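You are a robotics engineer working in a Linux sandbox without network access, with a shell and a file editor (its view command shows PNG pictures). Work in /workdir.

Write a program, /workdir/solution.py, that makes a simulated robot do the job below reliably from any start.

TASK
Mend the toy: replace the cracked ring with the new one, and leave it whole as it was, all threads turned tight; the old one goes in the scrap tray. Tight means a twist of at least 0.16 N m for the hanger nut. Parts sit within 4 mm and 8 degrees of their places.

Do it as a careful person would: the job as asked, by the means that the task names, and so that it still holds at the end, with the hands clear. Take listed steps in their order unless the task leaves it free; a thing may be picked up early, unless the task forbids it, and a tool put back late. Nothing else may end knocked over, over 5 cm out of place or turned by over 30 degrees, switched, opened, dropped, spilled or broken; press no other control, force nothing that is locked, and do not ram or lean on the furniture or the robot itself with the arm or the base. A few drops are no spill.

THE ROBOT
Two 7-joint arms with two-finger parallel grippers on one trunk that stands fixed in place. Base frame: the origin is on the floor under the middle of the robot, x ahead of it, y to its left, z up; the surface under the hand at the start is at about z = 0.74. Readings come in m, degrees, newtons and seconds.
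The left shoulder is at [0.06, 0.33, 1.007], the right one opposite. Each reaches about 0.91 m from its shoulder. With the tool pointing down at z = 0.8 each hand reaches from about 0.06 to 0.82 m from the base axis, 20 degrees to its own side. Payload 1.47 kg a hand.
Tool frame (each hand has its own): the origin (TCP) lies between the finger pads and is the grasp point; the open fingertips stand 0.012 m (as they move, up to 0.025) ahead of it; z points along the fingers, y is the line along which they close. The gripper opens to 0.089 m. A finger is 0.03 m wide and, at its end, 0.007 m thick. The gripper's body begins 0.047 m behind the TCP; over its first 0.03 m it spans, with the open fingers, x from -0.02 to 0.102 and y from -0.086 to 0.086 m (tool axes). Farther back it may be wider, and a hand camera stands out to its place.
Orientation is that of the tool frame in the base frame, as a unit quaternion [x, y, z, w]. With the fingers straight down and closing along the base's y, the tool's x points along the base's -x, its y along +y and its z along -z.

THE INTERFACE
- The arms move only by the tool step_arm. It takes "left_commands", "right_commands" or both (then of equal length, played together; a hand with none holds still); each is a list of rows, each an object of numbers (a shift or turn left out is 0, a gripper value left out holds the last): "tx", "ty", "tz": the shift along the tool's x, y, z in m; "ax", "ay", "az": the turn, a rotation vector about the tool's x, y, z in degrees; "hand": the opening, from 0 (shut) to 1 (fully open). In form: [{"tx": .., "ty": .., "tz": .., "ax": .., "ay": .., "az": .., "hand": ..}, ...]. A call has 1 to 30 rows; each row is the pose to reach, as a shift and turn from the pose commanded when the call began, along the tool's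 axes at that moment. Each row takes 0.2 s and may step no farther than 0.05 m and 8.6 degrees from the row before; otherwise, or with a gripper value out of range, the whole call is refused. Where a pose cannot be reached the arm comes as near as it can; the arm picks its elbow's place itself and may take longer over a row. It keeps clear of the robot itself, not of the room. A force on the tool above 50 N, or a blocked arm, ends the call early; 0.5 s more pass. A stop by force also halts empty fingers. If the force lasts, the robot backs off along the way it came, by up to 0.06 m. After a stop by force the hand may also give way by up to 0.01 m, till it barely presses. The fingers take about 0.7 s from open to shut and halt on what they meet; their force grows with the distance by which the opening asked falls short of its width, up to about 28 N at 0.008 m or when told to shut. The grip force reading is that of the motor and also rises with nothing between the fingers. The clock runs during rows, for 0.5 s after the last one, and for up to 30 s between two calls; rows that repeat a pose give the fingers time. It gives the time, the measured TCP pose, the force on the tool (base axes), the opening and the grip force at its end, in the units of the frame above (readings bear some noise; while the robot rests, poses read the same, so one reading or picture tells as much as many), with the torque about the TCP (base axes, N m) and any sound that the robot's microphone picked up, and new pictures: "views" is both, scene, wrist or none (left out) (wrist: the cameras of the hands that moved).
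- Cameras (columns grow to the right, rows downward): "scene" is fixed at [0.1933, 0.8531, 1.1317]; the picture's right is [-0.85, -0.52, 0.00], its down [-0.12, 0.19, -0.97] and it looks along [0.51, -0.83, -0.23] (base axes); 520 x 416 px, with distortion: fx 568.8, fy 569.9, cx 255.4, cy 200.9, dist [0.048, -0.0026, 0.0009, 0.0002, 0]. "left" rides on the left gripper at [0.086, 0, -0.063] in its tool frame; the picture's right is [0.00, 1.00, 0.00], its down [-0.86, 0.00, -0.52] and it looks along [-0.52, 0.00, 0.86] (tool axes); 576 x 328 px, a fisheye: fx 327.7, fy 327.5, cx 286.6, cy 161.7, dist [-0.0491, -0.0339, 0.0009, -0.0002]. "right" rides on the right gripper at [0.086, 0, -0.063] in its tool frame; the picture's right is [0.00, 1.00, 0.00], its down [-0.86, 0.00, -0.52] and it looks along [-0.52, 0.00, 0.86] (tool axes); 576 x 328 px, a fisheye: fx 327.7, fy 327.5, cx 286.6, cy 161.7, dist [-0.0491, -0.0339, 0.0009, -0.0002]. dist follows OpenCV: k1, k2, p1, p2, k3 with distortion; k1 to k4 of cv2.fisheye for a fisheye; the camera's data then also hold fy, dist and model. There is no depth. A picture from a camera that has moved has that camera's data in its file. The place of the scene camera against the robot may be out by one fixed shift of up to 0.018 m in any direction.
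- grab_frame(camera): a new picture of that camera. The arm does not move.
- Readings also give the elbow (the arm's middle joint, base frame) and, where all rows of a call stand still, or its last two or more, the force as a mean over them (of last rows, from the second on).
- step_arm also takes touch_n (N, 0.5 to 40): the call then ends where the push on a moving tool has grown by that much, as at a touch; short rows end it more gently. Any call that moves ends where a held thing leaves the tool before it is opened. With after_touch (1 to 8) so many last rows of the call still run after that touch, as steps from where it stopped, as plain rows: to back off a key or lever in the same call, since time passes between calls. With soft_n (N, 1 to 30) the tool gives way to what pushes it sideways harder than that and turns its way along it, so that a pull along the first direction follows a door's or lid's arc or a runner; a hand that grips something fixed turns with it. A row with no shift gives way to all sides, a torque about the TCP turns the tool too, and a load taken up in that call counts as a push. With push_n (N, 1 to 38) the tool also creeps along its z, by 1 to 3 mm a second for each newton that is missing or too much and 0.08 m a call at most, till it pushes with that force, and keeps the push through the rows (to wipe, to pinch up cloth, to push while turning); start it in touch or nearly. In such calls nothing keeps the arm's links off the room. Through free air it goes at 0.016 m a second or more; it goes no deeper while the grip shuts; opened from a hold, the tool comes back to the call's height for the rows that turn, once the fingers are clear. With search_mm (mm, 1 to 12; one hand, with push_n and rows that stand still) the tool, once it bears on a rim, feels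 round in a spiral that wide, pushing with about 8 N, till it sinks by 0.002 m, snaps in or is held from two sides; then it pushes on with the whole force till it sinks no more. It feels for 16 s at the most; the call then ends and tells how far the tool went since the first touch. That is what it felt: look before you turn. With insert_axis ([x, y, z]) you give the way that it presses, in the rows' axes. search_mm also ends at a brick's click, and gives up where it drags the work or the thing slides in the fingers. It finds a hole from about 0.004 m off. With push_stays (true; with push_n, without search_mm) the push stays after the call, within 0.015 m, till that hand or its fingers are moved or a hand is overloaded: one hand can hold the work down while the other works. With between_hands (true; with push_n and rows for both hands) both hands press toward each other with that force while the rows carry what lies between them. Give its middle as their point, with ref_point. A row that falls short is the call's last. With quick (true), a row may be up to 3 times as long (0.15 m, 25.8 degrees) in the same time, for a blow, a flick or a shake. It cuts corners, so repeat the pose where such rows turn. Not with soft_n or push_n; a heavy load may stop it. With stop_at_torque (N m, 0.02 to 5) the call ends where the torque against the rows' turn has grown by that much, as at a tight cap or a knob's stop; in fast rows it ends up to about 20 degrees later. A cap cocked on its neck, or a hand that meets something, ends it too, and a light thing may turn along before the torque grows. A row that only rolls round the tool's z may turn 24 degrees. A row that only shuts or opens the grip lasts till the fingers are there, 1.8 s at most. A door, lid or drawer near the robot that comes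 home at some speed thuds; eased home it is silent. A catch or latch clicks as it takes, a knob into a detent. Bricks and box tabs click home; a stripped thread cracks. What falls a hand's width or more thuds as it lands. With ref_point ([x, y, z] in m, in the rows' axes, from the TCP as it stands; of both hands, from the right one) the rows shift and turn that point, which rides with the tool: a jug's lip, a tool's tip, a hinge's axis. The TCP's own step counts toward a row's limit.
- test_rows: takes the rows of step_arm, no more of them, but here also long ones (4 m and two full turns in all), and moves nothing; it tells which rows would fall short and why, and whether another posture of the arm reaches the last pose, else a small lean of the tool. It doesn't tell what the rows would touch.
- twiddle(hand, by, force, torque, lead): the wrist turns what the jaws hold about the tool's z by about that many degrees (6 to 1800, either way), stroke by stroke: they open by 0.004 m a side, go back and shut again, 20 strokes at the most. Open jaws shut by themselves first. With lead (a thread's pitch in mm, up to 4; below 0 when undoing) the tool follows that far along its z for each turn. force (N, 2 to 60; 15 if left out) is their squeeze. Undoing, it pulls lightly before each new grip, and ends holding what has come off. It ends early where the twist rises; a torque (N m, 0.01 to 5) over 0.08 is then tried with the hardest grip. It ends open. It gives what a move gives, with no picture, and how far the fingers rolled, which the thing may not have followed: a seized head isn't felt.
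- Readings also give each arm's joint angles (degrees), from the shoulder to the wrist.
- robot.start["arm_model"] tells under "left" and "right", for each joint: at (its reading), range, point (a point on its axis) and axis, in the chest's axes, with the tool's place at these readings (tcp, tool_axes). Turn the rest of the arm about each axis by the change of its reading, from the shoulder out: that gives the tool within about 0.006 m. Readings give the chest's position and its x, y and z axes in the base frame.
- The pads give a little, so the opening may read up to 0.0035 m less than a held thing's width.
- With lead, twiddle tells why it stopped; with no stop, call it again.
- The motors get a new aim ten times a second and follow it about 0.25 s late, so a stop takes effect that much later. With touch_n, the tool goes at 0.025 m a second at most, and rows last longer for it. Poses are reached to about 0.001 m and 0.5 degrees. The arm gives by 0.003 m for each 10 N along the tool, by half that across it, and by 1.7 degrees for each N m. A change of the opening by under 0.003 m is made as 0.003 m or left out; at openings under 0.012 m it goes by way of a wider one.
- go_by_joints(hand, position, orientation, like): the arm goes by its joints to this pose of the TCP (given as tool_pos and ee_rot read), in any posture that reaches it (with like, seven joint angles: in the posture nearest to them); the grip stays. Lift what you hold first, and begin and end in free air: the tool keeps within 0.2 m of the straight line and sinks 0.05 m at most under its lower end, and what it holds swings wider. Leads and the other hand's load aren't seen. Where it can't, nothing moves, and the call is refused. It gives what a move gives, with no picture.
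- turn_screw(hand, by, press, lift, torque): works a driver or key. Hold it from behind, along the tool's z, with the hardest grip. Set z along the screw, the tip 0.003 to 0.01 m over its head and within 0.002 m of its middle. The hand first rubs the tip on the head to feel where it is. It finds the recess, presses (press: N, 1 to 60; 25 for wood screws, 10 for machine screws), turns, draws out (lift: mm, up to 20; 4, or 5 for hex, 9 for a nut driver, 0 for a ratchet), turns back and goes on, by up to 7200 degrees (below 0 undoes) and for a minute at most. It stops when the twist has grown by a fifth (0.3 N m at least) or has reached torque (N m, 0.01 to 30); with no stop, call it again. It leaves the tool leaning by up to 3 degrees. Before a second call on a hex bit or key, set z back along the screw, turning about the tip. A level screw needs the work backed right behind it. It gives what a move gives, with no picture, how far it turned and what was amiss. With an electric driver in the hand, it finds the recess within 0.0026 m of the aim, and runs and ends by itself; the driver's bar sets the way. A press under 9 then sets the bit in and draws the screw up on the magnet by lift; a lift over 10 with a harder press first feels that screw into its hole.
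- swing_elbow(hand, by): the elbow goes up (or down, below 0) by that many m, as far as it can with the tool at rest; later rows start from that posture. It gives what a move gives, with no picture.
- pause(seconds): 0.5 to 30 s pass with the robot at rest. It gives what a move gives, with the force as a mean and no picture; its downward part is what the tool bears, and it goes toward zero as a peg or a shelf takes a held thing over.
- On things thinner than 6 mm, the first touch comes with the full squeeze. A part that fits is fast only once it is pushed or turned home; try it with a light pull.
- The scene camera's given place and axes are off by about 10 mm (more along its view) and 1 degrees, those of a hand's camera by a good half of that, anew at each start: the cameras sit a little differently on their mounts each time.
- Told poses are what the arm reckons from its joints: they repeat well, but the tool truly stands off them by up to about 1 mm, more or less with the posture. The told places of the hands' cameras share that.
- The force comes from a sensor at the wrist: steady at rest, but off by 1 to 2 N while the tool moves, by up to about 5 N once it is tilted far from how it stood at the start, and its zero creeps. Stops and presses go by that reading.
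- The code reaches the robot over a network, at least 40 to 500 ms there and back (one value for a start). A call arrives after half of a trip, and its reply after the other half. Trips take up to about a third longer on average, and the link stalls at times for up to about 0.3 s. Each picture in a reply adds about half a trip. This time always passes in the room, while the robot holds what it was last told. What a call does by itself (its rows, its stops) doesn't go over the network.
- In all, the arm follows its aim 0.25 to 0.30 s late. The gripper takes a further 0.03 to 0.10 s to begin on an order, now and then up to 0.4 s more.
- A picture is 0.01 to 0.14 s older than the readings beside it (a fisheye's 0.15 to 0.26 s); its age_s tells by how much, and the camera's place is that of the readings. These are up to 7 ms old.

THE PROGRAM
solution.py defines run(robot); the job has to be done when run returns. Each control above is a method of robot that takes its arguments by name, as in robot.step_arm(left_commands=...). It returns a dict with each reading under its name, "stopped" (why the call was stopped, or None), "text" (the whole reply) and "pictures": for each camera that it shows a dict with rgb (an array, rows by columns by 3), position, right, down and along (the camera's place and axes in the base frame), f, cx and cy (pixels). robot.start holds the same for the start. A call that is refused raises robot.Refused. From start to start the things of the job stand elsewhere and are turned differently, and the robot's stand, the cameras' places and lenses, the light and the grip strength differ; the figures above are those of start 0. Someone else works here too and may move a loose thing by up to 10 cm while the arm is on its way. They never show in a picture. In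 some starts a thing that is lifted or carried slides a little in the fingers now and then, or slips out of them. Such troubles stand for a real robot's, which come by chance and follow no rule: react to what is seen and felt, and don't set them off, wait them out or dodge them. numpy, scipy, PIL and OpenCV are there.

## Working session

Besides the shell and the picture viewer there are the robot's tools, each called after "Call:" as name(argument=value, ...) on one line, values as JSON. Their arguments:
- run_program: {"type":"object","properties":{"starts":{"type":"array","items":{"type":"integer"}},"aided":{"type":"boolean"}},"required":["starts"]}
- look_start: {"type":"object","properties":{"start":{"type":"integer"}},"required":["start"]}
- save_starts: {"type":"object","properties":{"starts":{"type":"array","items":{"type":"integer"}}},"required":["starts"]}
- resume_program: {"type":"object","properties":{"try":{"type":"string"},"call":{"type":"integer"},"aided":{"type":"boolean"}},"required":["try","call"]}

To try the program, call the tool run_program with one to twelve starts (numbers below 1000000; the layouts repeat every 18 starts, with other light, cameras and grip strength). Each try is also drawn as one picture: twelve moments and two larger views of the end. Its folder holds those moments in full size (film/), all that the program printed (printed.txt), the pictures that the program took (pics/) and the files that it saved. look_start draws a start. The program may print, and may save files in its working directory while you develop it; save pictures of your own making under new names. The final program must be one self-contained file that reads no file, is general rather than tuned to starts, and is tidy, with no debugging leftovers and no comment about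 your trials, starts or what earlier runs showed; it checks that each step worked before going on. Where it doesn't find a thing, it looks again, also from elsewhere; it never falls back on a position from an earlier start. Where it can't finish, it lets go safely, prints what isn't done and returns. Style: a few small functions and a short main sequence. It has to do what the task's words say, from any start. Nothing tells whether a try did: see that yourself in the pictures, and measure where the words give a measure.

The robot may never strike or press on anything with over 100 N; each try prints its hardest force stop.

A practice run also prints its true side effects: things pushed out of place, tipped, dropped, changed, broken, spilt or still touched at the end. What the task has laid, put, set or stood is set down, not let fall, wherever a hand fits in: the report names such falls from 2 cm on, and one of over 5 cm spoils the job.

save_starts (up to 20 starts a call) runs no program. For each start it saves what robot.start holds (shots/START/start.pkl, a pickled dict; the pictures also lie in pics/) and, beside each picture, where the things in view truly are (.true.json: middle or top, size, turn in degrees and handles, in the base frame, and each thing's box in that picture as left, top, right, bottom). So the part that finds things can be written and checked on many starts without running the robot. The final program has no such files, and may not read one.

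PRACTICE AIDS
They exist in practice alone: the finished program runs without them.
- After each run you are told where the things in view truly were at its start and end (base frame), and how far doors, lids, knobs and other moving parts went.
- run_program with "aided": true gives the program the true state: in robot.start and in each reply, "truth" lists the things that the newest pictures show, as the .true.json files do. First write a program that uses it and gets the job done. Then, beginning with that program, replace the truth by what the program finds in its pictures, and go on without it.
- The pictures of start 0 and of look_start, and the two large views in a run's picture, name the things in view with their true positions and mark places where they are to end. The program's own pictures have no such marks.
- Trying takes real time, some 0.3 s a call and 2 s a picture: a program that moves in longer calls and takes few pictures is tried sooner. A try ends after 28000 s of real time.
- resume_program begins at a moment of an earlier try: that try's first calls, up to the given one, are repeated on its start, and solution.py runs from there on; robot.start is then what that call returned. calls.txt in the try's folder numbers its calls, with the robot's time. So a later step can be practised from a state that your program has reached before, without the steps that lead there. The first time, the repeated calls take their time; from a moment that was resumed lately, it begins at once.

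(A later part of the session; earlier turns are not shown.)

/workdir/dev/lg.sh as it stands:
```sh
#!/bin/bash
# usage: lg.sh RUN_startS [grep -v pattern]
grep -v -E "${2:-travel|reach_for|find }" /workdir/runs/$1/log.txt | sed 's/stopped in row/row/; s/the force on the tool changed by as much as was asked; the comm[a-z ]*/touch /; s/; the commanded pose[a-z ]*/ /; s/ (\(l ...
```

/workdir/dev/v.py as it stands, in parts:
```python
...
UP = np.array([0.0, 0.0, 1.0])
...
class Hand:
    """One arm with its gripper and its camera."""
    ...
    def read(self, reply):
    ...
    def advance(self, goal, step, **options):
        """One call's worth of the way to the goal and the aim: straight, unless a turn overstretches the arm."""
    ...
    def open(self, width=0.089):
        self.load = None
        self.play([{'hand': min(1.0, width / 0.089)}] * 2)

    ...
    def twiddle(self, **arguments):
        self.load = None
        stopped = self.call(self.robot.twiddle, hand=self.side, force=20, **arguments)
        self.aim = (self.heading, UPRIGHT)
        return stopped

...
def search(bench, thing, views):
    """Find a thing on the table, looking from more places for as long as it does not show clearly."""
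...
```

Call:
run_program(starts=[3,4,5,6,8,10,12,14], aided=true)

```text
start 3: the program ran to its end; ended at 1151 s after 408 calls; force stops 0; side effects: none; picture: runs/026_start3/film.png
truly, at the start (base frame, m): toy spindle middle [0.667, 0.176, 0.829], turned -173.0 degrees; ring middle [0.53, 0.039, 0.753], turned 133.0 degrees; pink salt lick middle [0.667, 0.176, 0.817], turned -173.0 degrees; yellow roller middle [0.667, 0.176, 0.851], turned -173.0 degrees; brown molasses lick middle [0.667, 0.176, 0.885], turned -173.0 degrees; hanger nut middle [0.667, 0.176, 0.93], turned -173.0 degrees; cracked ring middle [0.667, 0.176, 0.783], turned -173.0 degrees; toy scrap top [0.675, -0.05, 0.744], turned -90.0 degrees
truly, at the end (base frame, m): toy spindle middle [0.67, 0.189, 0.829], turned -170.0 degrees; ring middle [0.67, 0.188, 0.783], turned 141.0 degrees; pink salt lick middle [0.67, 0.188, 0.817], turned -171.0 degrees; yellow roller middle [0.67, 0.188, 0.851], turned -169.0 degrees; brown molasses lick middle [0.67, 0.189, 0.885], turned -170.0 degrees; hanger nut middle [0.67, 0.189, 0.93], turned -170.0 degrees; cracked ring middle [0.676, -0.051, 0.757], turned -179.0 degrees; toy scrap top [0.675, -0.05, 0.744], turned -90.0 degrees
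The toy is mended.

start 4: the program ran to its end; ended at 1250 s after 512 calls; force stops 0; side effects: none; picture: runs/026_start4/film.png
truly, at the start (base frame, m): toy spindle middle [0.663, 0.081, 0.829], turned -151.0 degrees; ring middle [0.663, 0.202, 0.753], turned -164.0 degrees; pink salt lick middle [0.663, 0.081, 0.817], turned -151.0 degrees; yellow roller middle [0.663, 0.081, 0.851], turned -151.0 degrees; brown molasses lick middle [0.663, 0.081, 0.885], turned -151.0 degrees; hanger nut middle [0.663, 0.081, 0.93], turned -151.0 degrees; cracked ring middle [0.663, 0.081, 0.783], turned -151.0 degrees; toy scrap top [0.725, -0.2, 0.744], turned -90.0 degrees
truly, at the end (base frame, m): toy spindle middle [0.666, 0.086, 0.829], turned -149.0 degrees; ring middle [0.666, 0.085, 0.783], turned -111.0 degrees; pink salt lick middle [0.667, 0.085, 0.817], turned -150.0 degrees; yellow roller middle [0.667, 0.087, 0.851], turned -150.0 degrees; brown molasses lick middle [0.666, 0.087, 0.885], turned -133.0 degrees; hanger nut middle [0.666, 0.086, 0.93], turned -162.0 degrees; cracked ring middle [0.727, -0.201, 0.757], turned -153.0 degrees; toy scrap top [0.725, -0.2, 0.744], turned -90.0 degrees; scrap tray middle [0.725, -0.2, 0.755], turned -90.0 degrees
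Looking again: the brown lick slipped from the fingers.
Looking again: the brown lick slipped from the fingers.
Looking again: the brown lick slipped from the fingers.
The toy is mended.

start 5: the program ran to its end; ended at 1372 s after 516 calls; force stops 0; side effects: none; picture: runs/026_start5/film.png
truly, at the start (base frame, m): toy spindle middle [0.657, 0.129, 0.829], turned -100.0 degrees; ring middle [0.513, 0.063, 0.753], turned -66.0 degrees; pink salt lick middle [0.657, 0.129, 0.817], turned -100.0 degrees; yellow roller middle [0.657, 0.129, 0.851], turned -100.0 degrees; brown molasses lick middle [0.657, 0.129, 0.885], turned -100.0 degrees; hanger nut middle [0.657, 0.129, 0.93], turned -100.0 degrees; cracked ring middle [0.657, 0.129, 0.783], turned -100.0 degrees; toy scrap top [0.625, -0.15, 0.744], turned -90.0 degrees
truly, at the end (base frame, m): toy spindle middle [0.665, 0.133, 0.829], turned -99.0 degrees; ring middle [0.664, 0.132, 0.783], turned -51.0 degrees; pink salt lick middle [0.664, 0.132, 0.817], turned -92.0 degrees; yellow roller middle [0.664, 0.132, 0.851], turned -97.0 degrees; brown molasses lick middle [0.664, 0.132, 0.885], turned -92.0 degrees; hanger nut middle [0.665, 0.133, 0.93], turned -112.0 degrees; cracked ring middle [0.627, -0.152, 0.757], turned -95.0 degrees; toy scrap top [0.625, -0.15, 0.744], turned -90.0 degrees; scrap tray middle [0.625, -0.15, 0.755], turned -90.0 degrees
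Looking again: the fingers did not close on the new ring.
Looking again: the brown lick slipped from the fingers.
The toy is mended.

start 6: the program ran to its end; ended at 1245 s after 507 calls; force stops 0; side effects: none; picture: runs/026_start6/film.png
truly, at the start (base frame, m): toy spindle middle [0.616, 0.139, 0.829], turned -125.0 degrees; ring middle [0.679, 0.288, 0.753], turned -112.0 degrees; pink salt lick middle [0.616, 0.139, 0.817], turned -125.0 degrees; yellow roller middle [0.616, 0.139, 0.851], turned -125.0 degrees; brown molasses lick middle [0.616, 0.139, 0.885], turned -125.0 degrees; hanger nut middle [0.616, 0.139, 0.93], turned -125.0 degrees; cracked ring middle [0.616, 0.139, 0.783], turned -125.0 degrees; toy scrap top [0.675, -0.05, 0.744], turned -90.0 degrees
truly, at the end (base frame, m): toy spindle middle [0.619, 0.148, 0.829], turned -124.0 degrees; ring middle [0.619, 0.148, 0.783], turned -78.0 degrees; pink salt lick middle [0.62, 0.148, 0.817], turned -124.0 degrees; yellow roller middle [0.619, 0.148, 0.851], turned -124.0 degrees; brown molasses lick middle [0.62, 0.148, 0.885], turned -110.0 degrees; hanger nut middle [0.619, 0.148, 0.93], turned 45.0 degrees; cracked ring middle [0.677, -0.05, 0.757], turned -131.0 degrees; toy scrap top [0.675, -0.05, 0.744], turned -90.0 degrees
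Looking again: the yellow roller slipped from the fingers.
Looking again: the new ring slipped from the fingers.
The toy is mended.

start 8: the program ran to its end; ended at 1401 s after 583 calls; force stops 0; side effects: none; picture: runs/026_start8/film.png
truly, at the start (base frame, m): toy spindle middle [0.543, 0.232, 0.829], turned -59.0 degrees; ring middle [0.594, 0.117, 0.753], turned -3.0 degrees; pink salt lick middle [0.543, 0.232, 0.817], turned -59.0 degrees; yellow roller middle [0.543, 0.232, 0.851], turned -59.0 degrees; brown molasses lick middle [0.543, 0.232, 0.885], turned -59.0 degrees; hanger nut middle [0.543, 0.232, 0.93], turned -59.0 degrees; cracked ring middle [0.543, 0.232, 0.783], turned -59.0 degrees; toy scrap top [0.625, -0.1, 0.744], turned -90.0 degrees
truly, at the end (base frame, m): toy spindle middle [0.546, 0.239, 0.829], turned -60.0 degrees; ring middle [0.546, 0.238, 0.783], turned -12.0 degrees; pink salt lick middle [0.546, 0.238, 0.817], turned -60.0 degrees; yellow roller middle [0.546, 0.238, 0.851], turned -98.0 degrees; brown molasses lick middle [0.547, 0.238, 0.885], turned -60.0 degrees; hanger nut middle [0.546, 0.239, 0.93], turned 113.0 degrees; cracked ring middle [0.628, -0.099, 0.757], turned -73.0 degrees; toy scrap top [0.625, -0.1, 0.744], turned -90.0 degrees; scrap tray middle [0.625, -0.1, 0.755], turned -90.0 degrees
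Looking again: the yellow roller has shifted in the fingers.
The toy is mended.

start 10: the program ran to its end; ended at 1043 s after 417 calls; force stops 0; side effects: none; picture: runs/026_start10/film.png
truly, at the start (base frame, m): toy spindle middle [0.558, 0.191, 0.829], turned -115.0 degrees; ring middle [0.56, 0.403, 0.753], turned 97.0 degrees; pink salt lick middle [0.558, 0.191, 0.817], turned -115.0 degrees; yellow roller middle [0.558, 0.191, 0.851], turned -115.0 degrees; brown molasses lick middle [0.558, 0.191, 0.885], turned -115.0 degrees; hanger nut middle [0.558, 0.191, 0.93], turned -115.0 degrees; cracked ring middle [0.558, 0.191, 0.783], turned -115.0 degrees; toy scrap top [0.625, -0.05, 0.744], turned -90.0 degrees; scrap tray middle [0.625, -0.05, 0.755], turned -90.0 degrees
truly, at the end (base frame, m): toy spindle middle [0.563, 0.195, 0.829], turned -113.0 degrees; ring middle [0.564, 0.195, 0.783], turned 64.0 degrees; pink salt lick middle [0.564, 0.196, 0.817], turned -112.0 degrees; yellow roller middle [0.563, 0.196, 0.851], turned -111.0 degrees; brown molasses lick middle [0.564, 0.195, 0.885], turned -112.0 degrees; hanger nut middle [0.563, 0.195, 0.93], turned 59.0 degrees; cracked ring middle [0.627, -0.049, 0.757], turned -123.0 degrees; toy scrap top [0.625, -0.05, 0.744], turned -90.0 degrees; scrap tray middle [0.625, -0.05, 0.755], turned -90.0 degrees
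The toy is mended.

start 12: the program ran to its end; ended at 1503 s after 560 calls; force stops 0; side effects: none; picture: runs/026_start12/film.png
truly, at the start (base frame, m): toy spindle middle [0.672, 0.322, 0.829], turned -129.0 degrees; ring middle [0.635, 0.09, 0.753], turned -114.0 degrees; pink salt lick middle [0.672, 0.322, 0.817], turned -129.0 degrees; yellow roller middle [0.672, 0.322, 0.851], turned -129.0 degrees; brown molasses lick middle [0.672, 0.322, 0.885], turned -129.0 degrees; hanger nut middle [0.672, 0.322, 0.93], turned -129.0 degrees; cracked ring middle [0.672, 0.322, 0.783], turned -129.0 degrees; toy scrap top [0.725, -0.05, 0.744], turned -90.0 degrees; scrap tray middle [0.725, -0.05, 0.755], turned -90.0 degrees
truly, at the end (base frame, m): toy spindle middle [0.673, 0.321, 0.829], turned -99.0 degrees; ring middle [0.673, 0.321, 0.783], turned -137.0 degrees; pink salt lick middle [0.673, 0.321, 0.817], turned -88.0 degrees; yellow roller middle [0.673, 0.321, 0.851], turned -131.0 degrees; brown molasses lick middle [0.672, 0.32, 0.885], turned -99.0 degrees; hanger nut middle [0.673, 0.321, 0.93], turned 36.0 degrees; cracked ring middle [0.727, -0.052, 0.757], turned -127.0 degrees; toy scrap top [0.725, -0.05, 0.744], turned -90.0 degrees
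Looking again: the new ring does not go onto the spindle.
The toy is mended.

start 14: the program ran to its end; ended at 1109 s after 441 calls; force stops 0; side effects: none; picture: runs/026_start14/film.png
truly, at the start (base frame, m): toy spindle middle [0.551, 0.247, 0.829], turned -99.0 degrees; ring middle [0.499, 0.056, 0.753], turned 125.0 degrees; pink salt lick middle [0.551, 0.247, 0.817], turned -99.0 degrees; yellow roller middle [0.551, 0.247, 0.851], turned -99.0 degrees; brown molasses lick middle [0.551, 0.247, 0.885], turned -99.0 degrees; hanger nut middle [0.551, 0.247, 0.93], turned -99.0 degrees; cracked ring middle [0.551, 0.247, 0.783], turned -99.0 degrees; toy scrap top [0.675, -0.15, 0.744], turned -90.0 degrees
truly, at the end (base frame, m): toy spindle middle [0.552, 0.257, 0.829], turned -102.0 degrees; ring middle [0.551, 0.257, 0.783], turned 124.0 degrees; pink salt lick middle [0.551, 0.257, 0.817], turned -102.0 degrees; yellow roller middle [0.551, 0.257, 0.851], turned -98.0 degrees; brown molasses lick middle [0.551, 0.257, 0.885], turned -102.0 degrees; hanger nut middle [0.552, 0.257, 0.93], turned -149.0 degrees; cracked ring middle [0.678, -0.152, 0.757], turned -110.0 degrees; toy scrap top [0.675, -0.15, 0.744], turned -90.0 degrees; scrap tray middle [0.675, -0.15, 0.755], turned -90.0 degrees
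The toy is mended.
```

```bash
cd /workdir; dev/lg.sh 026_start12 | grep -v -E "pause|twiddle" | awk '{print}' | cut -c1-170 | sed -n '14,200p' | grep -v -E "locate (brown|yellow|pink|hanger|cracked|scrap)" | head -130
```

```text
 52 110.6 set_down left [0.61, 0.27, 0.74] -41.22
 55 120.0 * step_arm left row 10: touch [0.6097, 0.2695, 0.9364] [0.7, -1.3, -4.7] 0.044 
 56 121.6 * step_arm left row 3: touch [0.6096, 0.2691, 0.9363] [0.1, -1.5, -4.2] 0.044 
 58 126.5 undo_nut
 58 126.5 hold_foot
 64 138.3 locate toy [0.612, 0.2686] 0.76 err [2.0, -0.4, 0.0] yaw 129 ty -134.0 tilt 0
 68 149.4 locate toy [0.6116, 0.2676] 0.77 err [1.6, -1.4, 0.0] yaw 129 ty -134.0 tilt 0
 74 165.2 * step_arm right row 4: touch [0.5914, 0.2618, 0.7728] [-1.9, -0.3, 1.9] 0.064 
 75 170.1 * step_arm right [0.5938, 0.2658, 0.7717] [-1.5, -0.2, 19.4] 0.0669 
 80 180.4 locate toy [0.6109, 0.2697] 0.41 err [-0.1, -0.3, 0.0] yaw 129 ty -134.0 tilt 0
 83 185.0 locate toy [0.6111, 0.2697] 0.48 err [0.1, -0.3, 0.0] yaw 129 ty -134.0 tilt 0
 87 335.8 ~ toy spindle ([0.61, 0.269, 0.829], -134.0, 0) -> ([0.609, 0.269, 0.829], -100.0, 0)
 90 340.3 hold hanger nut [2.2, 1.0, -32.2] tilt [1.4, -0.9] w 0.0429 0.7 err [0.3, -1.2, -1.1] yaw 1 ty -54.0 tilt 1
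 90 340.3 park left
 90 340.3 set_down left [0.55, 0.45, 0.74] -21.23
 95 360.6 * step_arm left row 17: touch [0.5476, 0.4504, 0.7707] [0.1, -0.9, -0.4] 0.0429 
 96 362.0 * step_arm left row 2: touch [0.5477, 0.4504, 0.7707] [0.2, -1.0, -0.3] 0.0429 
 100 373.0 release_foot
 101 375.2 * step_arm right row 6: the held thing left the tool [0.5937, 0.2615, 0.7729] [-1.7, -0.3, 2.2] 0.0636 
 107 390.2 * go_by_joints right [0.4403, -0.27, 1.0799] [0.2, 0.1, 0.2] 0.0884 
 108 391.7 pick left 46 brown lick
 111 395.7 locate toy [0.6091, 0.2658] 0.77 err [2.1, -2.2, 0.0] yaw 95 ty -100.0 tilt 0
 116 408.1 locate toy [0.608, 0.2669] 0.75 err [1.0, -1.1, 0.0] yaw 95 ty -100.0 tilt 0
 124 429.4 park left
 124 429.4 set_down left [0.55, 0.57, 0.74] -9.891
 128 442.6 * step_arm left row 17: touch [0.5471, 0.5701, 0.7738] [0.3, -1.5, -0.5] 0.0557 
 129 444.0 * step_arm left row 2: touch [0.5471, 0.5701, 0.7738] [0.8, -1.5, -0.1] 0.0557 
 134 457.1 * go_by_joints left [0.4405, 0.3898, 1.0798] [0.0, -0.2, 0.4] 0.068 
 135 458.5 pick left 46 yellow roller
 138 462.3 locate toy [0.6095, 0.2657] 0.77 err [2.5, -2.3, 0.0] yaw 95 ty -100.0 tilt 0
 142 473.7 locate toy [0.6079, 0.267] 0.79 err [0.9, -1.0, 0.0] yaw 95 ty -100.0 tilt 0
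 151 496.9 park left
 151 496.9 set_down left [0.71, 0.43, 0.74] -39.24
 155 509.5 * step_arm left row 16: touch [0.7079, 0.4319, 0.7702] [0.3, -0.8, 0.2] 0.0548 
 156 510.9 * step_arm left row 3: touch [0.7079, 0.4319, 0.7702] [0.1, -1.1, 0.1] 0.0548 
 159 518.3 pick left 46 pink lick
 163 524.9 locate toy [0.6091, 0.2659] 0.79 err [2.1, -2.1, 0.0] yaw 95 ty -100.0 tilt 0
 167 535.9 locate toy [0.6078, 0.2671] 0.73 err [0.8, -0.9, 0.0] yaw 95 ty -100.0 tilt 0
 175 560.4 park left
 175 560.4 set_down left [0.71, 0.55, 0.74] -41.29
 179 570.3 * step_arm left row 2: touch [0.7076, 0.5525, 0.803] [-0.7, -1.6, 1.2] 0.0543 
 180 571.7 * step_arm left row 3: touch [0.7076, 0.5529, 0.8032] [-0.2, -1.6, 0.5] 0.0543 
 182 576.6 scrap
 185 586.5 * go_by_joints left [0.4398, 0.3897, 1.0803] [-0.4, -0.5, 0.6] 0.0656 
 185 586.5 pick right 46 cracked ring
 189 593.9 locate toy [0.6093, 0.2686] 0.84 err [2.3, -0.4, 0.0] yaw 95 ty -100.0 tilt 0
 193 605.0 locate toy [0.6085, 0.2676] 0.73 err [1.5, -1.4, 0.0] yaw 95 ty -100.0 tilt 0
 211 646.9 hold cracked ring [1.6, -2.1, -28.9] tilt [-0.4, 0.4] w 0.0524 0.77 err [-0.7, -2.1, 1.7] yaw -1 ty -127.0 tilt 0
 211 646.9 set_down right [0.7275, -0.055, 0.744] 0.5807
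 215 660.1 * step_arm right row 17: touch [0.7259, -0.0523, 0.7743] [-1.9, -0.5, 1.8] 0.0524 
 216 661.5 * step_arm right row 3: touch [0.7255, -0.0527, 0.7742] [-1.9, -0.5, 2.2] 0.0524 
 218 667.5 put_on new ring
 220 674.2 pick left 46 new ring
 223 679.2 locate new ring [0.6358, 0.0894] 0.85 err [0.8, -0.6, -0.0] yaw -3 ty -114.0 tilt 0
 228 691.8 locate new ring [0.6362, 0.0892] 0.53 err [1.2, -0.8, -0.0] yaw -3 ty -114.0 tilt 0
 235 707.7 bring_over_tip left -24.48 46
 240 721.1 locate toy [0.6084, 0.2669] 0.77 err [1.4, -1.1, 0.0] yaw 95 ty -100.0 tilt 0
 241 721.1 hold new ring [3.1, -0.1, -29.5] tilt [-0.4, -0.2] w 0.0513 0.77 err [1.1, -1.4, -0.2] yaw 0 ty -100.0 tilt 0
 244 726.9 hold new ring [3.0, -0.5, -29.5] tilt [-0.4, -0.5] w 0.0513 0.79 err [0.2, -0.9, -0.2] yaw -0 ty -100.0 tilt 0
 246 731.2 feel_down left [0.6084, 0.2669, 0.74] 0.912 0.002
 247 733.7 feel_down left [0.6084, 0.2669, 0.74] 0.895 0.002
 248 736.2 * step_arm left row 8: touch [0.6063, 0.2685, 0.931] [-0.2, -1.8, -1.1] 0.0513 
 253 743.7 * step_arm left row 4: touch [0.6068, 0.2679, 0.9309] [0.0, -1.7, -1.1] 0.0513 
 258 751.8 feel_down left [0.609, 0.2679, 0.74] 0.776 0.004
 260 760.0 * step_arm left row 8: touch [0.6066, 0.2701, 0.808] [-0.3, -0.9, -0.9] 0.0513 
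 265 767.4 * step_arm left row 3: touch [0.6076, 0.27, 0.808] [0.1, -1.7, -0.4] 0.0513 
 269 773.3 * step_arm left row 3: touch [0.6073, 0.2712, 0.8079] [-0.5, -2.1, -0.4] 0.0513 
 272 777.6 * step_arm left row 3: touch [0.6059, 0.2704, 0.808] [-0.1, -1.5, 0.0] 0.0513 
 277 785.1 * step_arm left row 4: touch [0.6065, 0.2692, 0.8078] [0.1, -1.2, -0.4] 0.0513 
 282 792.5 * step_arm left row 3: touch [0.6056, 0.2684, 0.8077] [0.2, -1.0, -0.4] 0.0513 
 285 797.1 * step_arm left row 4: touch [0.6079, 0.2683, 0.8078] [-0.2, -1.1, 0.0] 0.0513 
 285 797.1 TROUBLE feel_down the new ring does not go onto the spindle support [0.77, 0.79, 0.79, 0.79] [[11.0, 21.0, -3.0, 125.0, 124.0, 15.0, 44.0], [4.0, -18.0, 4.0, 1
 285 797.1 survey
 297 825.2 locate toy [0.6105, 0.2682] 0.8 err [1.5, -0.8, 0.0] yaw 99 ty -99.0 tilt 0
 297 825.2 stack []
 297 825.2 park left
 297 825.2 set_down left [0.51, 0.69, 0.74] 2.674
 301 847.5 * step_arm left row 12: touch [0.5066, 0.6905, 0.7776] [-0.1, -1.9, -0.2] 0.0513 
 302 848.8 * step_arm left row 2: touch [0.5065, 0.6903, 0.7776] [0.0, -1.6, 0.2] 0.0513 
 304 854.5 survey
 314 872.1 locate toy [0.6112, 0.2662] 0.84 err [2.2, -2.8, 0.0] yaw 99 ty -99.0 tilt 0
 314 872.1 stack []
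 317 881.9 inspect cracked ring [0.719, -0.058] [0.729, -0.055, 0.74, 7.496] 0.6 0
 320 890.3 inspect cracked ring [0.731, -0.052] [0.729, -0.054, 0.74, 15.696] 0.56 0
 323 899.2 inspect new ring [0.508, 0.691] [0.509, 0.69, 0.74, 17.618] 0.88 0
 326 906.9 inspect pink lick [0.708, 0.555] [0.708, 0.554, 0.74, 0.0] 0.87 0
 329 915.3 inspect yellow roller [0.71, 0.431] [0.71, 0.431, 0.74, 38.047] 0.75 0
 332 922.7 inspect brown lick [0.548, 0.57] [0.549, 0.57, 0.74, 0.0] 0.7 0
 335 931.3 inspect hanger nut [0.55, 0.449] [0.551, 0.449, 0.74, 14.973] 0.87 0
 335 931.3 mend
 335 931.3 make_room
 335 931.3 put_on new ring
 336 934.5 pick left 46 new ring
 339 939.2 locate new ring [0.5086, 0.6894] 0.84 err [0.6, -1.6, 0.0] yaw -3 ty -72.0 tilt 0
 343 950.4 locate new ring [0.5091, 0.6896] 0.61 err [1.1, -1.4, 0.0] yaw -4 ty -72.0 tilt 0
 349 964.6 bring_over_tip left -62.6 46
 353 971.9 locate toy [0.6099, 0.2677] 0.79 err [0.9, -1.3, 0.0] yaw 99 ty -99.0 tilt 0
 354 971.9 hold new ring [2.5, 0.3, -30.1] tilt [-0.5, -0.4] w 0.0513 0.77 err [0.4, -1.3, 0.0] yaw -1 ty -138.0 tilt 0
 357 977.5 hold new ring [2.8, 0.4, -29.6] tilt [-0.9, 0.1] w 0.0513 0.79 err [0.2, -1.1, 0.3] yaw 0 ty -138.0 tilt 0
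 359 981.8 feel_down left [0.6099, 0.2677, 0.74] 0.912 0.002
 360 984.1 feel_down left [0.6099, 0.2677, 0.74] 0.895 0.002
 361 987.2 feel_down left [0.6099, 0.2677, 0.74] 0.776 0.004
 364 997.4 * step_arm left row 6: touch [0.6088, 0.2701, 0.8003] [-0.2, -0.8, -0.5] 0.0513 
 368 1003.0 put_on pink lick
 369 1005.0 pick left 46 pink lick
 384 1038.4 bring_over_tip left -40.45 46
 388 1044.8 locate toy [0.6108, 0.2674] 0.77 err [0.8, -1.6, 0.0] yaw 99 ty -99.0 tilt 0
 389 1044.8 hold pink lick [2.6, 0.4, -34.6] tilt [-0.3, -0.6] w 0.0548 0.75 err [-0.1, -0.7, -0.1] yaw 90 ty -90.0 tilt 0
 392 1050.7 hold pink lick [2.2, 0.9, -34.7] tilt [0.2, -0.2] w 0.0548 0.73 err [0.6, -0.1, -0.5] yaw 89 ty -89.0 tilt 1
 394 1055.0 feel_down left [0.6108, 0.2674, 0.74] 0.912 0.002
 395 1057.3 feel_down left [0.6108, 0.2674, 0.74] 0.895 0.002
 396 1060.3 feel_down left [0.6108, 0.2674, 0.74] 0.802 0.004
 398 1068.5 * step_arm left row 6: touch [0.6086, 0.2683, 0.8302] [-0.4, -1.2, -1.1] 0.0548 
 402 1073.8 put_on yellow roller
 403 1075.8 pick left 46 yellow roller
 420 1111.6 bring_over_tip left -74.47 46
 424 1117.2 locate toy [0.6108, 0.2669] 0.47 err [0.8, -1.1, 0.0] yaw 99 ty -99.0 tilt 0
 425 1117.2 hold yellow roller [2.3, 0.9, -29.5] tilt [-1.0, -1.1] w 0.0548 0.69 err [0.5, -1.4, 1.3] yaw -3 ty -132.0 tilt 1
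 428 1123.5 hold yellow roller [1.9, 0.5, -28.8] tilt [-2.3, -1.4] w 0.0548 0.71 err [0.1, -0.7, 1.4] yaw -5 ty -132.0 tilt 1
 430 1127.8 feel_down left [0.6108, 0.2669, 0.74] 0.912 0.002
 431 1130.1 feel_down left [0.6108, 0.2669, 0.74] 0.895 0.002
 432 1133.2 feel_down left [0.6108, 0.2669, 0.74] 0.844 0.004
 434 1138.8 * step_arm left row 4: touch [0.6098, 0.2681, 0.8679] [-0.6, 0.1, -1.1] 0.0548 
 438 1143.8 put_on brown lick
 439 1145.8 pick left 46 brown lick
 453 1177.4 bring_over_tip left -42.53 46
 457 1184.2 locate toy [0.6112, 0.2663] 0.5 err [1.2, -1.7, 0.0] yaw 99 ty -99.0 tilt 0
 458 1184.2 hold brown lick [4.5, 0.4, -34.7] tilt [-0.5, -0.7] w 0.0561 0.52 err [1.3, -0.8, 0.1] yaw 67 ty -99.0 tilt 0
 461 1190.7 hold brown lick [4.5, 0.6, -34.4] tilt [-0.2, -0.5] w 0.0561 0.52 err [0.5, -0.8, -0.5] yaw 67 ty -100.0 tilt 0
 463 1195.1 feel_down left [0.6112, 0.2663, 0.74] 0.912 0.002
```

```bash
cd /workdir; for f in runs/019*/log.txt runs/02[16]*/log.txt; do python3 - $f <<'E'
import sys,re
L=open(sys.argv[1]).read().split('\n')
for i,l in enumerate(L):
    if 'put_on new ring' in l:
        seg=[]
        for m in L[i+1:]:
            if 'put_on' in m or 'survey' in m: break
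            seg.append(m)
        b=[k for k,m in enumerate(seg) if 'bring_over_tip left' in m]
        if not b: continue
        tr=[m for m in seg[b[0]:] if 'travel' in m]; t=[re.search(r'\[([^\]]*)\]',m).group(1).split(', ')[2] for m in seg[b[0]:] if '* step_arm' in m]
        toy=[re.search(r'\[([^\]]*)\]',m).group(1) for m in seg[b[0]:] if 'locate toy' in m]
        import math
        if toy:
            x,y=map(float,toy[0].split(',')); h=float(seg[b[0]].split()[-2])
            print(sys.argv[1][5:-8], toy[0], 'turn', round(h-math.degrees(math.atan2(y-.33,x-.06))), tr and tr[0].split('[')[-1], t)
E
done; grep -h "~ toy spindle" runs/019*/log.txt runs/02[16]*/log.txt | cut -c1-120 | awk '{print}' | python3 -c "
import sys,re
for l in sys.stdin:
    n=re.findall(r'-?\d+\.?\d*',l)
    if abs(float(n[5])-float(n[10]))>4: print(l.strip())"
```

```text
019_start1 0.612, 0.1876 turn -20 -63, 20, 76, 136, 121, 1, 29] ['0.9322', '0.9328', '0.8008']
019_start10 0.5645, 0.1942 turn -74 116, -38, -121, 117, 16, 50, 70] ['0.8002']
019_start13 0.6819, 0.1987 turn -28 6, 15, -2, 128, 92, 24, 61] ['0.8003']
019_start14 0.5508, 0.2532 turn -54 10, 7, -27, 137, 67, 52, 49] ['0.9314', '0.9318', '0.8004']
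019_start15 0.5345, 0.1873 turn -40 -4, -2, 0, 148, 79, 38, 52] ['0.7995']
019_start3 0.6724, 0.1844 turn -44 5, 20, -8, 120, 74, 42, 61] ['0.9309', '0.9312', '0.8004']
019_start6 0.6187, 0.1409 turn -44 2, 14, -1, 128, 74, 40, 58] ['0.7995']
019_start7 0.5755, 0.123 turn -70 -2, 24, -2, 112, 53, 62, 52] ['0.9482', '0.9493', '0.9493', '0.9315', '0.9324', '0.8007']
019_start8 0.5427, 0.2344 turn -28 -31, -8, 29, 154, 97, 31, 52] []
021_start10 0.5645, 0.1942 turn -46 22, 6, -29, 139, 75, 44, 52] ['0.9303', '0.9315', '0.93', '0.8']
021_start12 0.613, 0.2729 turn -14 9, 2, -4, 142, 126, 13, 43] ['0.7995']
021_start16 0.5924, 0.2901 turn -40 87, -24, -97, 144, 58, 16, 66] ['0.801']
021_start2 0.6812, 0.2394 turn -32 23, 17, -26, 127, 89, 34, 62] ['0.9304', '0.9304', '0.8']
021_start5 0.6623, 0.1322 turn -80 3, 45, -11, 78, 52, 78, 55] ['0.8007']
021_start6 0.6209, 0.1428 turn -56 -3, 21, 0, 117, 62, 50, 58] ['0.7997']
026_start10 0.5633, 0.1956 turn -46 21, 6, -28, 139, 75, 44, 52] ['0.8007']
026_start12 0.6084, 0.2669 turn -18 12, 1, -8, 144, 116, 16, 48] ['0.931', '0.9309', '0.808', '0.808', '0.8079', '0.808', '0.8078', '0.8077', '0.8078']
026_start12 0.6099, 0.2677 turn -56 -14, 16, -2, 125, 64, 50, 53] ['0.8003']
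026_start14 0.5505, 0.2513 turn -50 15, 4, -30, 141, 70, 48, 50] ['0.9307', '0.9315', '0.8006']
026_start3 0.6701, 0.1827 turn -48 -4, 22, -1, 117, 68, 44, 61] ['0.8002']
026_start4 0.6632, 0.0809 turn -16 9, 17, 14, 124, 109, 9, 56] ['0.8007']
026_start5 0.661, 0.1317 turn -44 7, 20, -4, 119, 73, 40, 61] ['0.8']
026_start6 0.6171, 0.1423 turn -20 -19, 9, 35, 136, 110, 12, 50] ['0.8003']
026_start8 0.5439, 0.2338 turn -56 28, 10, -44, 136, 68, 56, 47] ['0.932', '0.9321', '0.8004']
87  335.8    ~ toy spindle ([0.61, 0.269, 0.829], -134.0, 0) -> ([0.609, 0.269, 0.829], -100.0, 0)
417 1065.3    ~ toy spindle ([0.554, 0.259, 0.829], -97.0, 0) -> ([0.554, 0.259, 0.829], -104.0, 0)
```

```bash
cd /workdir; cat dev/v.py > solution.py; cat >> solution.py <<'E'

def run(robot):
    for cam in ('scene', 'left'):
        r = robot.grab_frame(camera=cam)
    print(r['left_tool_pos'], r['left_joint angles'], r['left_elbow'], r['left_contact_force'], r['left_torque'])
    for t in r['truth']: print(t['name'], t.get('centre'), t.get('yaw'), t.get('tilt'))
    h = Hand.__new__(Hand); h.robot, h.side, h.sign = robot, 'left', 1
    h.shoulder = np.array([0.06, 0.33, 1.007]); h.load = None; h.rolled = 0; h.read(r); h.aim = (h.heading, 46)
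    for f in (2.5, 5, 8):
        s = h.advance(h.pos - 0.008 * UP, 0.002, touch_n=f); print(f, s[:60], h.pos, h.force, h.torque, h.joints)
    r = robot.grab_frame(camera='scene')
    for t in r['truth']: print(t['name'], t.get('centre'), t.get('yaw'), t.get('tilt'))
E
```

```text
(no output)
```

Call:
resume_program(try="026_start12", call=260, aided=true)

```text
start 12: the program crashed; ended at 761 s after 2 calls; force stops 0; side effects: toy green is still touched; picture: runs/027_start12/film.png
truly, at the start (base frame, m): toy spindle middle [0.672, 0.322, 0.829], turned -129.0 degrees; ring middle [0.635, 0.09, 0.753], turned -114.0 degrees; pink salt lick middle [0.672, 0.322, 0.817], turned -129.0 degrees; yellow roller middle [0.672, 0.322, 0.851], turned -129.0 degrees; brown molasses lick middle [0.672, 0.322, 0.885], turned -129.0 degrees; hanger nut middle [0.672, 0.322, 0.93], turned -129.0 degrees; cracked ring middle [0.672, 0.322, 0.783], turned -129.0 degrees; toy scrap top [0.725, -0.05, 0.744], turned -90.0 degrees; scrap tray middle [0.725, -0.05, 0.755], turned -90.0 degrees
truly, at the end (base frame, m): toy spindle middle [0.608, 0.27, 0.829], turned -99.0 degrees; ring middle [0.608, 0.27, 0.784], turned -99.0 degrees; pink salt lick middle [0.707, 0.554, 0.761], turned -90.0 degrees; yellow roller middle [0.709, 0.432, 0.753], turned -97.0 degrees; brown molasses lick middle [0.548, 0.571, 0.761], turned -67.0 degrees; hanger nut middle [0.55, 0.45, 0.763], turned 51.0 degrees; cracked ring middle [0.727, -0.052, 0.757], turned -127.0 degrees; toy scrap top [0.725, -0.05, 0.744], turned -90.0 degrees; stall toy leaflet middle [0.942, 0.328, 0.873], turned -79.0 degrees; scrap tray middle [0.725, -0.05, 0.755], turned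 -90.0 degrees
Traceback (most recent call last):
  File "solution.py", line 1219, in run
    print(r['left_tool_pos'], r['left_joint angles'], r['left_elbow'], r['left_contact_force'], r['left_torque'])
          ~^^^^^^^^^^^^^^^^^
KeyError: 'left_tool_pos'
```

```bash
cd /workdir; cat dev/v.py > solution.py; cat >> solution.py <<'E'

def run(robot):
    r = robot.grab_frame(camera='left')
    print(robot.start['left_tool_pos'], robot.start['left_contact_force'], robot.start['left_gripper_width'])
    for t in r['truth']: print(t['name'], t.get('centre'), t.get('yaw'), t.get('tilt'))
E
sed -n '83,88p' runs/026_start12/calls.txt | cut -c1-260; grep -E "^ +(7[3-9]|8[0-9]) " runs/026_start12/log.txt | cut -c1-250
```

```text
83 185.4 s grab_frame
84 189.8 s step_arm
85 191.2 s step_arm
86 266.1 s twiddle
87 335.8 s twiddle
88 337.2 s step_arm
  74  165.2     * step_arm right stopped in row 4 (right hand): the force on the tool changed by as much as was asked; the comma [0.5914, 0.2618, 0.7728] [-1.9, -0.3, 1.9] 0.064  
  75  170.1     * step_arm right  [0.5938, 0.2658, 0.7717] [-1.5, -0.2, 19.4] 0.0669  
  76  172.9     pause 0.062 [0.0, -0.05, -0.01] [-3.9, -2.5, 20.2]
  77  175.8     pause 0.062 [0.0, -0.05, -0.03] [-3.9, -2.4, 20.1]
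  77  175.8    reach_for left 90 hanger nut 0.027 0
  78  178.7     travel l [0.614, 0.271, 1.0] -26 90 [8, 16, -2, 91, 1, 73, 160]
  80  180.4     locate toy [0.6109, 0.2697] 0.41 err [-0.1, -0.3, 0.0] yaw 129 true yaw -134.0 tilt 0
  82  185.0     travel l [0.61, 0.27, 0.988] -26 90 [8, 15, -2, 94, 0, 70, 160]
  83  185.0     locate toy [0.6111, 0.2697] 0.48 err [0.1, -0.3, 0.0] yaw 129 true yaw -134.0 tilt 0
  86  266.1    * twiddle left  [0.6108, 0.2709, 0.9386] [0.4, -0.6, 0.7] 0.0631 -900.0 6
  87  335.8    * twiddle left it has come off its thread and is still held [0.6103, 0.27, 0.9482] [-0.3, -0.4, 0.3] 0.0429 -599.0 6
  87  335.8    ~ toy spindle ([0.61, 0.269, 0.829], -134.0, 0) -> ([0.609, 0.269, 0.829], -100.0, 0)
```

Call:
resume_program(try="026_start12", call=180, aided=true)

```text
start 12: the program ran to its end; ended at 572 s after 1 calls; force stops 0; side effects: toy salt is still touched; picture: runs/028_start12/film.png
truly, at the start (base frame, m): toy spindle middle [0.672, 0.322, 0.829], turned -129.0 degrees; ring middle [0.635, 0.09, 0.753], turned -114.0 degrees; pink salt lick middle [0.672, 0.322, 0.817], turned -129.0 degrees; yellow roller middle [0.672, 0.322, 0.851], turned -129.0 degrees; brown molasses lick middle [0.672, 0.322, 0.885], turned -129.0 degrees; hanger nut middle [0.672, 0.322, 0.93], turned -129.0 degrees; cracked ring middle [0.672, 0.322, 0.783], turned -129.0 degrees; toy scrap top [0.725, -0.05, 0.744], turned -90.0 degrees; scrap tray middle [0.725, -0.05, 0.755], turned -90.0 degrees
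truly, at the end (base frame, m): toy spindle middle [0.607, 0.269, 0.829], turned -100.0 degrees; ring middle [0.635, 0.09, 0.753], turned -114.0 degrees; pink salt lick middle [0.707, 0.554, 0.761], turned -90.0 degrees; yellow roller middle [0.709, 0.432, 0.753], turned -97.0 degrees; brown molasses lick middle [0.548, 0.571, 0.761], turned -67.0 degrees; hanger nut middle [0.55, 0.45, 0.763], turned 51.0 degrees; cracked ring middle [0.607, 0.269, 0.783], turned -100.0 degrees; toy scrap top [0.725, -0.05, 0.744], turned -90.0 degrees; stall toy leaflet middle [0.942, 0.328, 0.873], turned -79.0 degrees
[0.7078, 0.5531, 0.8031] [-0.2, -1.6, 0.5] 0.0543
toy spindle [0.607, 0.269, 0.829] -100.0 0
ring [0.635, 0.09, 0.753] -114.0 0
pink salt lick [0.707, 0.554, 0.761] -90.0 0
yellow roller [0.709, 0.432, 0.753] -97.0 0
brown molasses lick [0.548, 0.571, 0.761] -67.0 0
hanger nut [0.55, 0.45, 0.763] 51.0 0
cracked ring [0.607, 0.269, 0.783] -100.0 0
toy scrap None -90.0 None
stall toy leaflet [0.942, 0.328, 0.873] -79.0 0
```

```bash
cd /workdir; cat > solution.py <<'E'
def run(robot):
    def show(r):
        t = {t['name']: t for t in r['truth']}
        print(r.get('fingers rolled'), (r['stopped'] or '')[:25], 'R', r['right_tool_pos'], r['right_contact_force'], r['right_torque'], r['right_gripper_width'], 'Lz', r['left_tool_pos'][2], [(t[n]['centre'][2], t[n]['yaw']) for n in ('toy spindle', 'hanger nut') if n in t])
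        return 'come off' in (r['stopped'] or '')
    show(robot.start)
    show(robot.twiddle(hand='left', force=20, by=-900, torque=0.8, lead=-1.5))
    for _ in range(8):
        if show(robot.twiddle(hand='left', force=20, by=-130, torque=0.8, lead=-1.5)): break
E
```

```text
(no output)
```

Call:
resume_program(try="026_start12", call=85, aided=true)

```text
start 12: the program ran to its end; ended at 370 s after 6 calls; force stops 0; side effects: toy foot is still touched; toy nut is still touched; picture: runs/029_start12/film.png
truly, at the start (base frame, m): toy spindle middle [0.672, 0.322, 0.829], turned -129.0 degrees; ring middle [0.635, 0.09, 0.753], turned -114.0 degrees; pink salt lick middle [0.672, 0.322, 0.817], turned -129.0 degrees; yellow roller middle [0.672, 0.322, 0.851], turned -129.0 degrees; brown molasses lick middle [0.672, 0.322, 0.885], turned -129.0 degrees; hanger nut middle [0.672, 0.322, 0.93], turned -129.0 degrees; cracked ring middle [0.672, 0.322, 0.783], turned -129.0 degrees; toy scrap top [0.725, -0.05, 0.744], turned -90.0 degrees; scrap tray middle [0.725, -0.05, 0.755], turned -90.0 degrees
truly, at the end (base frame, m): toy spindle middle [0.611, 0.271, 0.829], turned -134.0 degrees; ring middle [0.635, 0.09, 0.753], turned -114.0 degrees; pink salt lick middle [0.611, 0.271, 0.817], turned -134.0 degrees; yellow roller middle [0.611, 0.271, 0.851], turned -134.0 degrees; brown molasses lick middle [0.611, 0.271, 0.885], turned -134.0 degrees; hanger nut middle [0.611, 0.272, 0.941], turned -22.0 degrees; cracked ring middle [0.611, 0.271, 0.783], turned -134.0 degrees; toy scrap top [0.725, -0.05, 0.744], turned -90.0 degrees; scrap tray middle [0.725, -0.05, 0.755], turned -90.0 degrees; stall toy leaflet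 middle [0.942, 0.328, 0.873], turned -79.0 degrees
None  R [0.593, 0.2654, 0.7727] [-3.8, -2.4, 20.0] [-0.01, -0.07, -0.04] 0.062 Lz 0.9331 [(0.829, -134.0), (0.929, -134.0)]
-900.0  R [0.5931, 0.2657, 0.7727] [-3.3, -1.7, 20.0] [-0.04, -0.05, -0.06] 0.062 Lz 0.9381 [(0.829, -134.0), (0.933, 47.0)]
-130.0  R [0.5932, 0.2656, 0.7727] [-3.4, -1.8, 20.0] [-0.03, -0.06, -0.04] 0.062 Lz 0.9392 [(0.829, -134.0), (0.934, 177.0)]
-130.0  R [0.5932, 0.2657, 0.7727] [-3.2, -1.6, 19.9] [-0.03, -0.08, -0.04] 0.062 Lz 0.94 [(0.829, -134.0), (0.934, -52.0)]
-130.0  R [0.5933, 0.2657, 0.7727] [-3.0, -1.5, 19.9] [-0.03, -0.06, -0.04] 0.062 Lz 0.9406 [(0.829, -134.0), (0.935, 78.0)]
-130.0  R [0.5934, 0.2657, 0.7727] [-2.9, -1.4, 19.8] [-0.04, -0.09, -0.03] 0.062 Lz 0.9412 [(0.829, -134.0), (0.935, -152.0)]
-130.0 it has come off its threa R [0.5934, 0.2657, 0.7727] [-2.8, -1.5, 19.9] [-0.02, -0.08, -0.01] 0.062 Lz 0.9473 [(0.829, -134.0), (0.941, -22.0)]
```

```bash
cd /workdir; cat > solution.py <<'E'
def run(robot):
    def show(r):
        t = {t['name']: t for t in r['truth']}
        print(r.get('fingers rolled'), r.get('strokes'), (r['stopped'] or '')[:25], 'R', r['right_tool_pos'], r['right_contact_force'], r['right_torque'], r['right_gripper_width'], 'Lz', r['left_tool_pos'][2], [(t[n]['centre'][2], t[n]['yaw']) for n in ('toy spindle', 'hanger nut') if n in t])
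    show(robot.twiddle(hand='left', force=20, by=-900, torque=0.8, lead=-1.5))
    r = robot.twiddle(hand='left', force=20, by=-900, torque=0.8, lead=-1.5); show(r)
    print([l[:300] for l in r['text'].split('\n') if not l.startswith(('left_', 'right_', 'chest'))][:8])
E
```

```text
(no output)
```

Call:
resume_program(try="026_start12", call=85, aided=true)

```text
start 12: the program ran to its end; ended at 312 s after 2 calls; force stops 0; side effects: toy foot is still touched; toy nut is still touched; picture: runs/030_start12/film.png
truly, at the start (base frame, m): toy spindle middle [0.672, 0.322, 0.829], turned -129.0 degrees; ring middle [0.635, 0.09, 0.753], turned -114.0 degrees; pink salt lick middle [0.672, 0.322, 0.817], turned -129.0 degrees; yellow roller middle [0.672, 0.322, 0.851], turned -129.0 degrees; brown molasses lick middle [0.672, 0.322, 0.885], turned -129.0 degrees; hanger nut middle [0.672, 0.322, 0.93], turned -129.0 degrees; cracked ring middle [0.672, 0.322, 0.783], turned -129.0 degrees; toy scrap top [0.725, -0.05, 0.744], turned -90.0 degrees; scrap tray middle [0.725, -0.05, 0.755], turned -90.0 degrees
truly, at the end (base frame, m): toy spindle middle [0.611, 0.271, 0.829], turned -134.0 degrees; ring middle [0.635, 0.09, 0.753], turned -114.0 degrees; pink salt lick middle [0.611, 0.271, 0.817], turned -134.0 degrees; yellow roller middle [0.611, 0.271, 0.851], turned -134.0 degrees; brown molasses lick middle [0.611, 0.271, 0.885], turned -134.0 degrees; hanger nut middle [0.61, 0.27, 0.941], turned -133.0 degrees; cracked ring middle [0.611, 0.271, 0.783], turned -134.0 degrees; toy scrap top [0.725, -0.05, 0.744], turned -90.0 degrees; scrap tray middle [0.725, -0.05, 0.755], turned -90.0 degrees; stall toy leaflet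 middle [0.942, 0.328, 0.873], turned -79.0 degrees
-900.0 6  R [0.5931, 0.2657, 0.7727] [-3.3, -1.7, 20.0] [-0.04, -0.05, -0.06] 0.062 Lz 0.9381 [(0.829, -134.0), (0.933, 47.0)]
-540.0 4 it has come off its threa R [0.5932, 0.2657, 0.7727] [-3.2, -1.5, 20.0] [-0.04, -0.07, -0.03] 0.062 Lz 0.9457 [(0.829, -134.0), (0.941, -133.0)]
['time_s: 312.0', 'fingers rolled: -540.0', 'strokes: 4', 'stopped: it has come off its thread and is still held']
```

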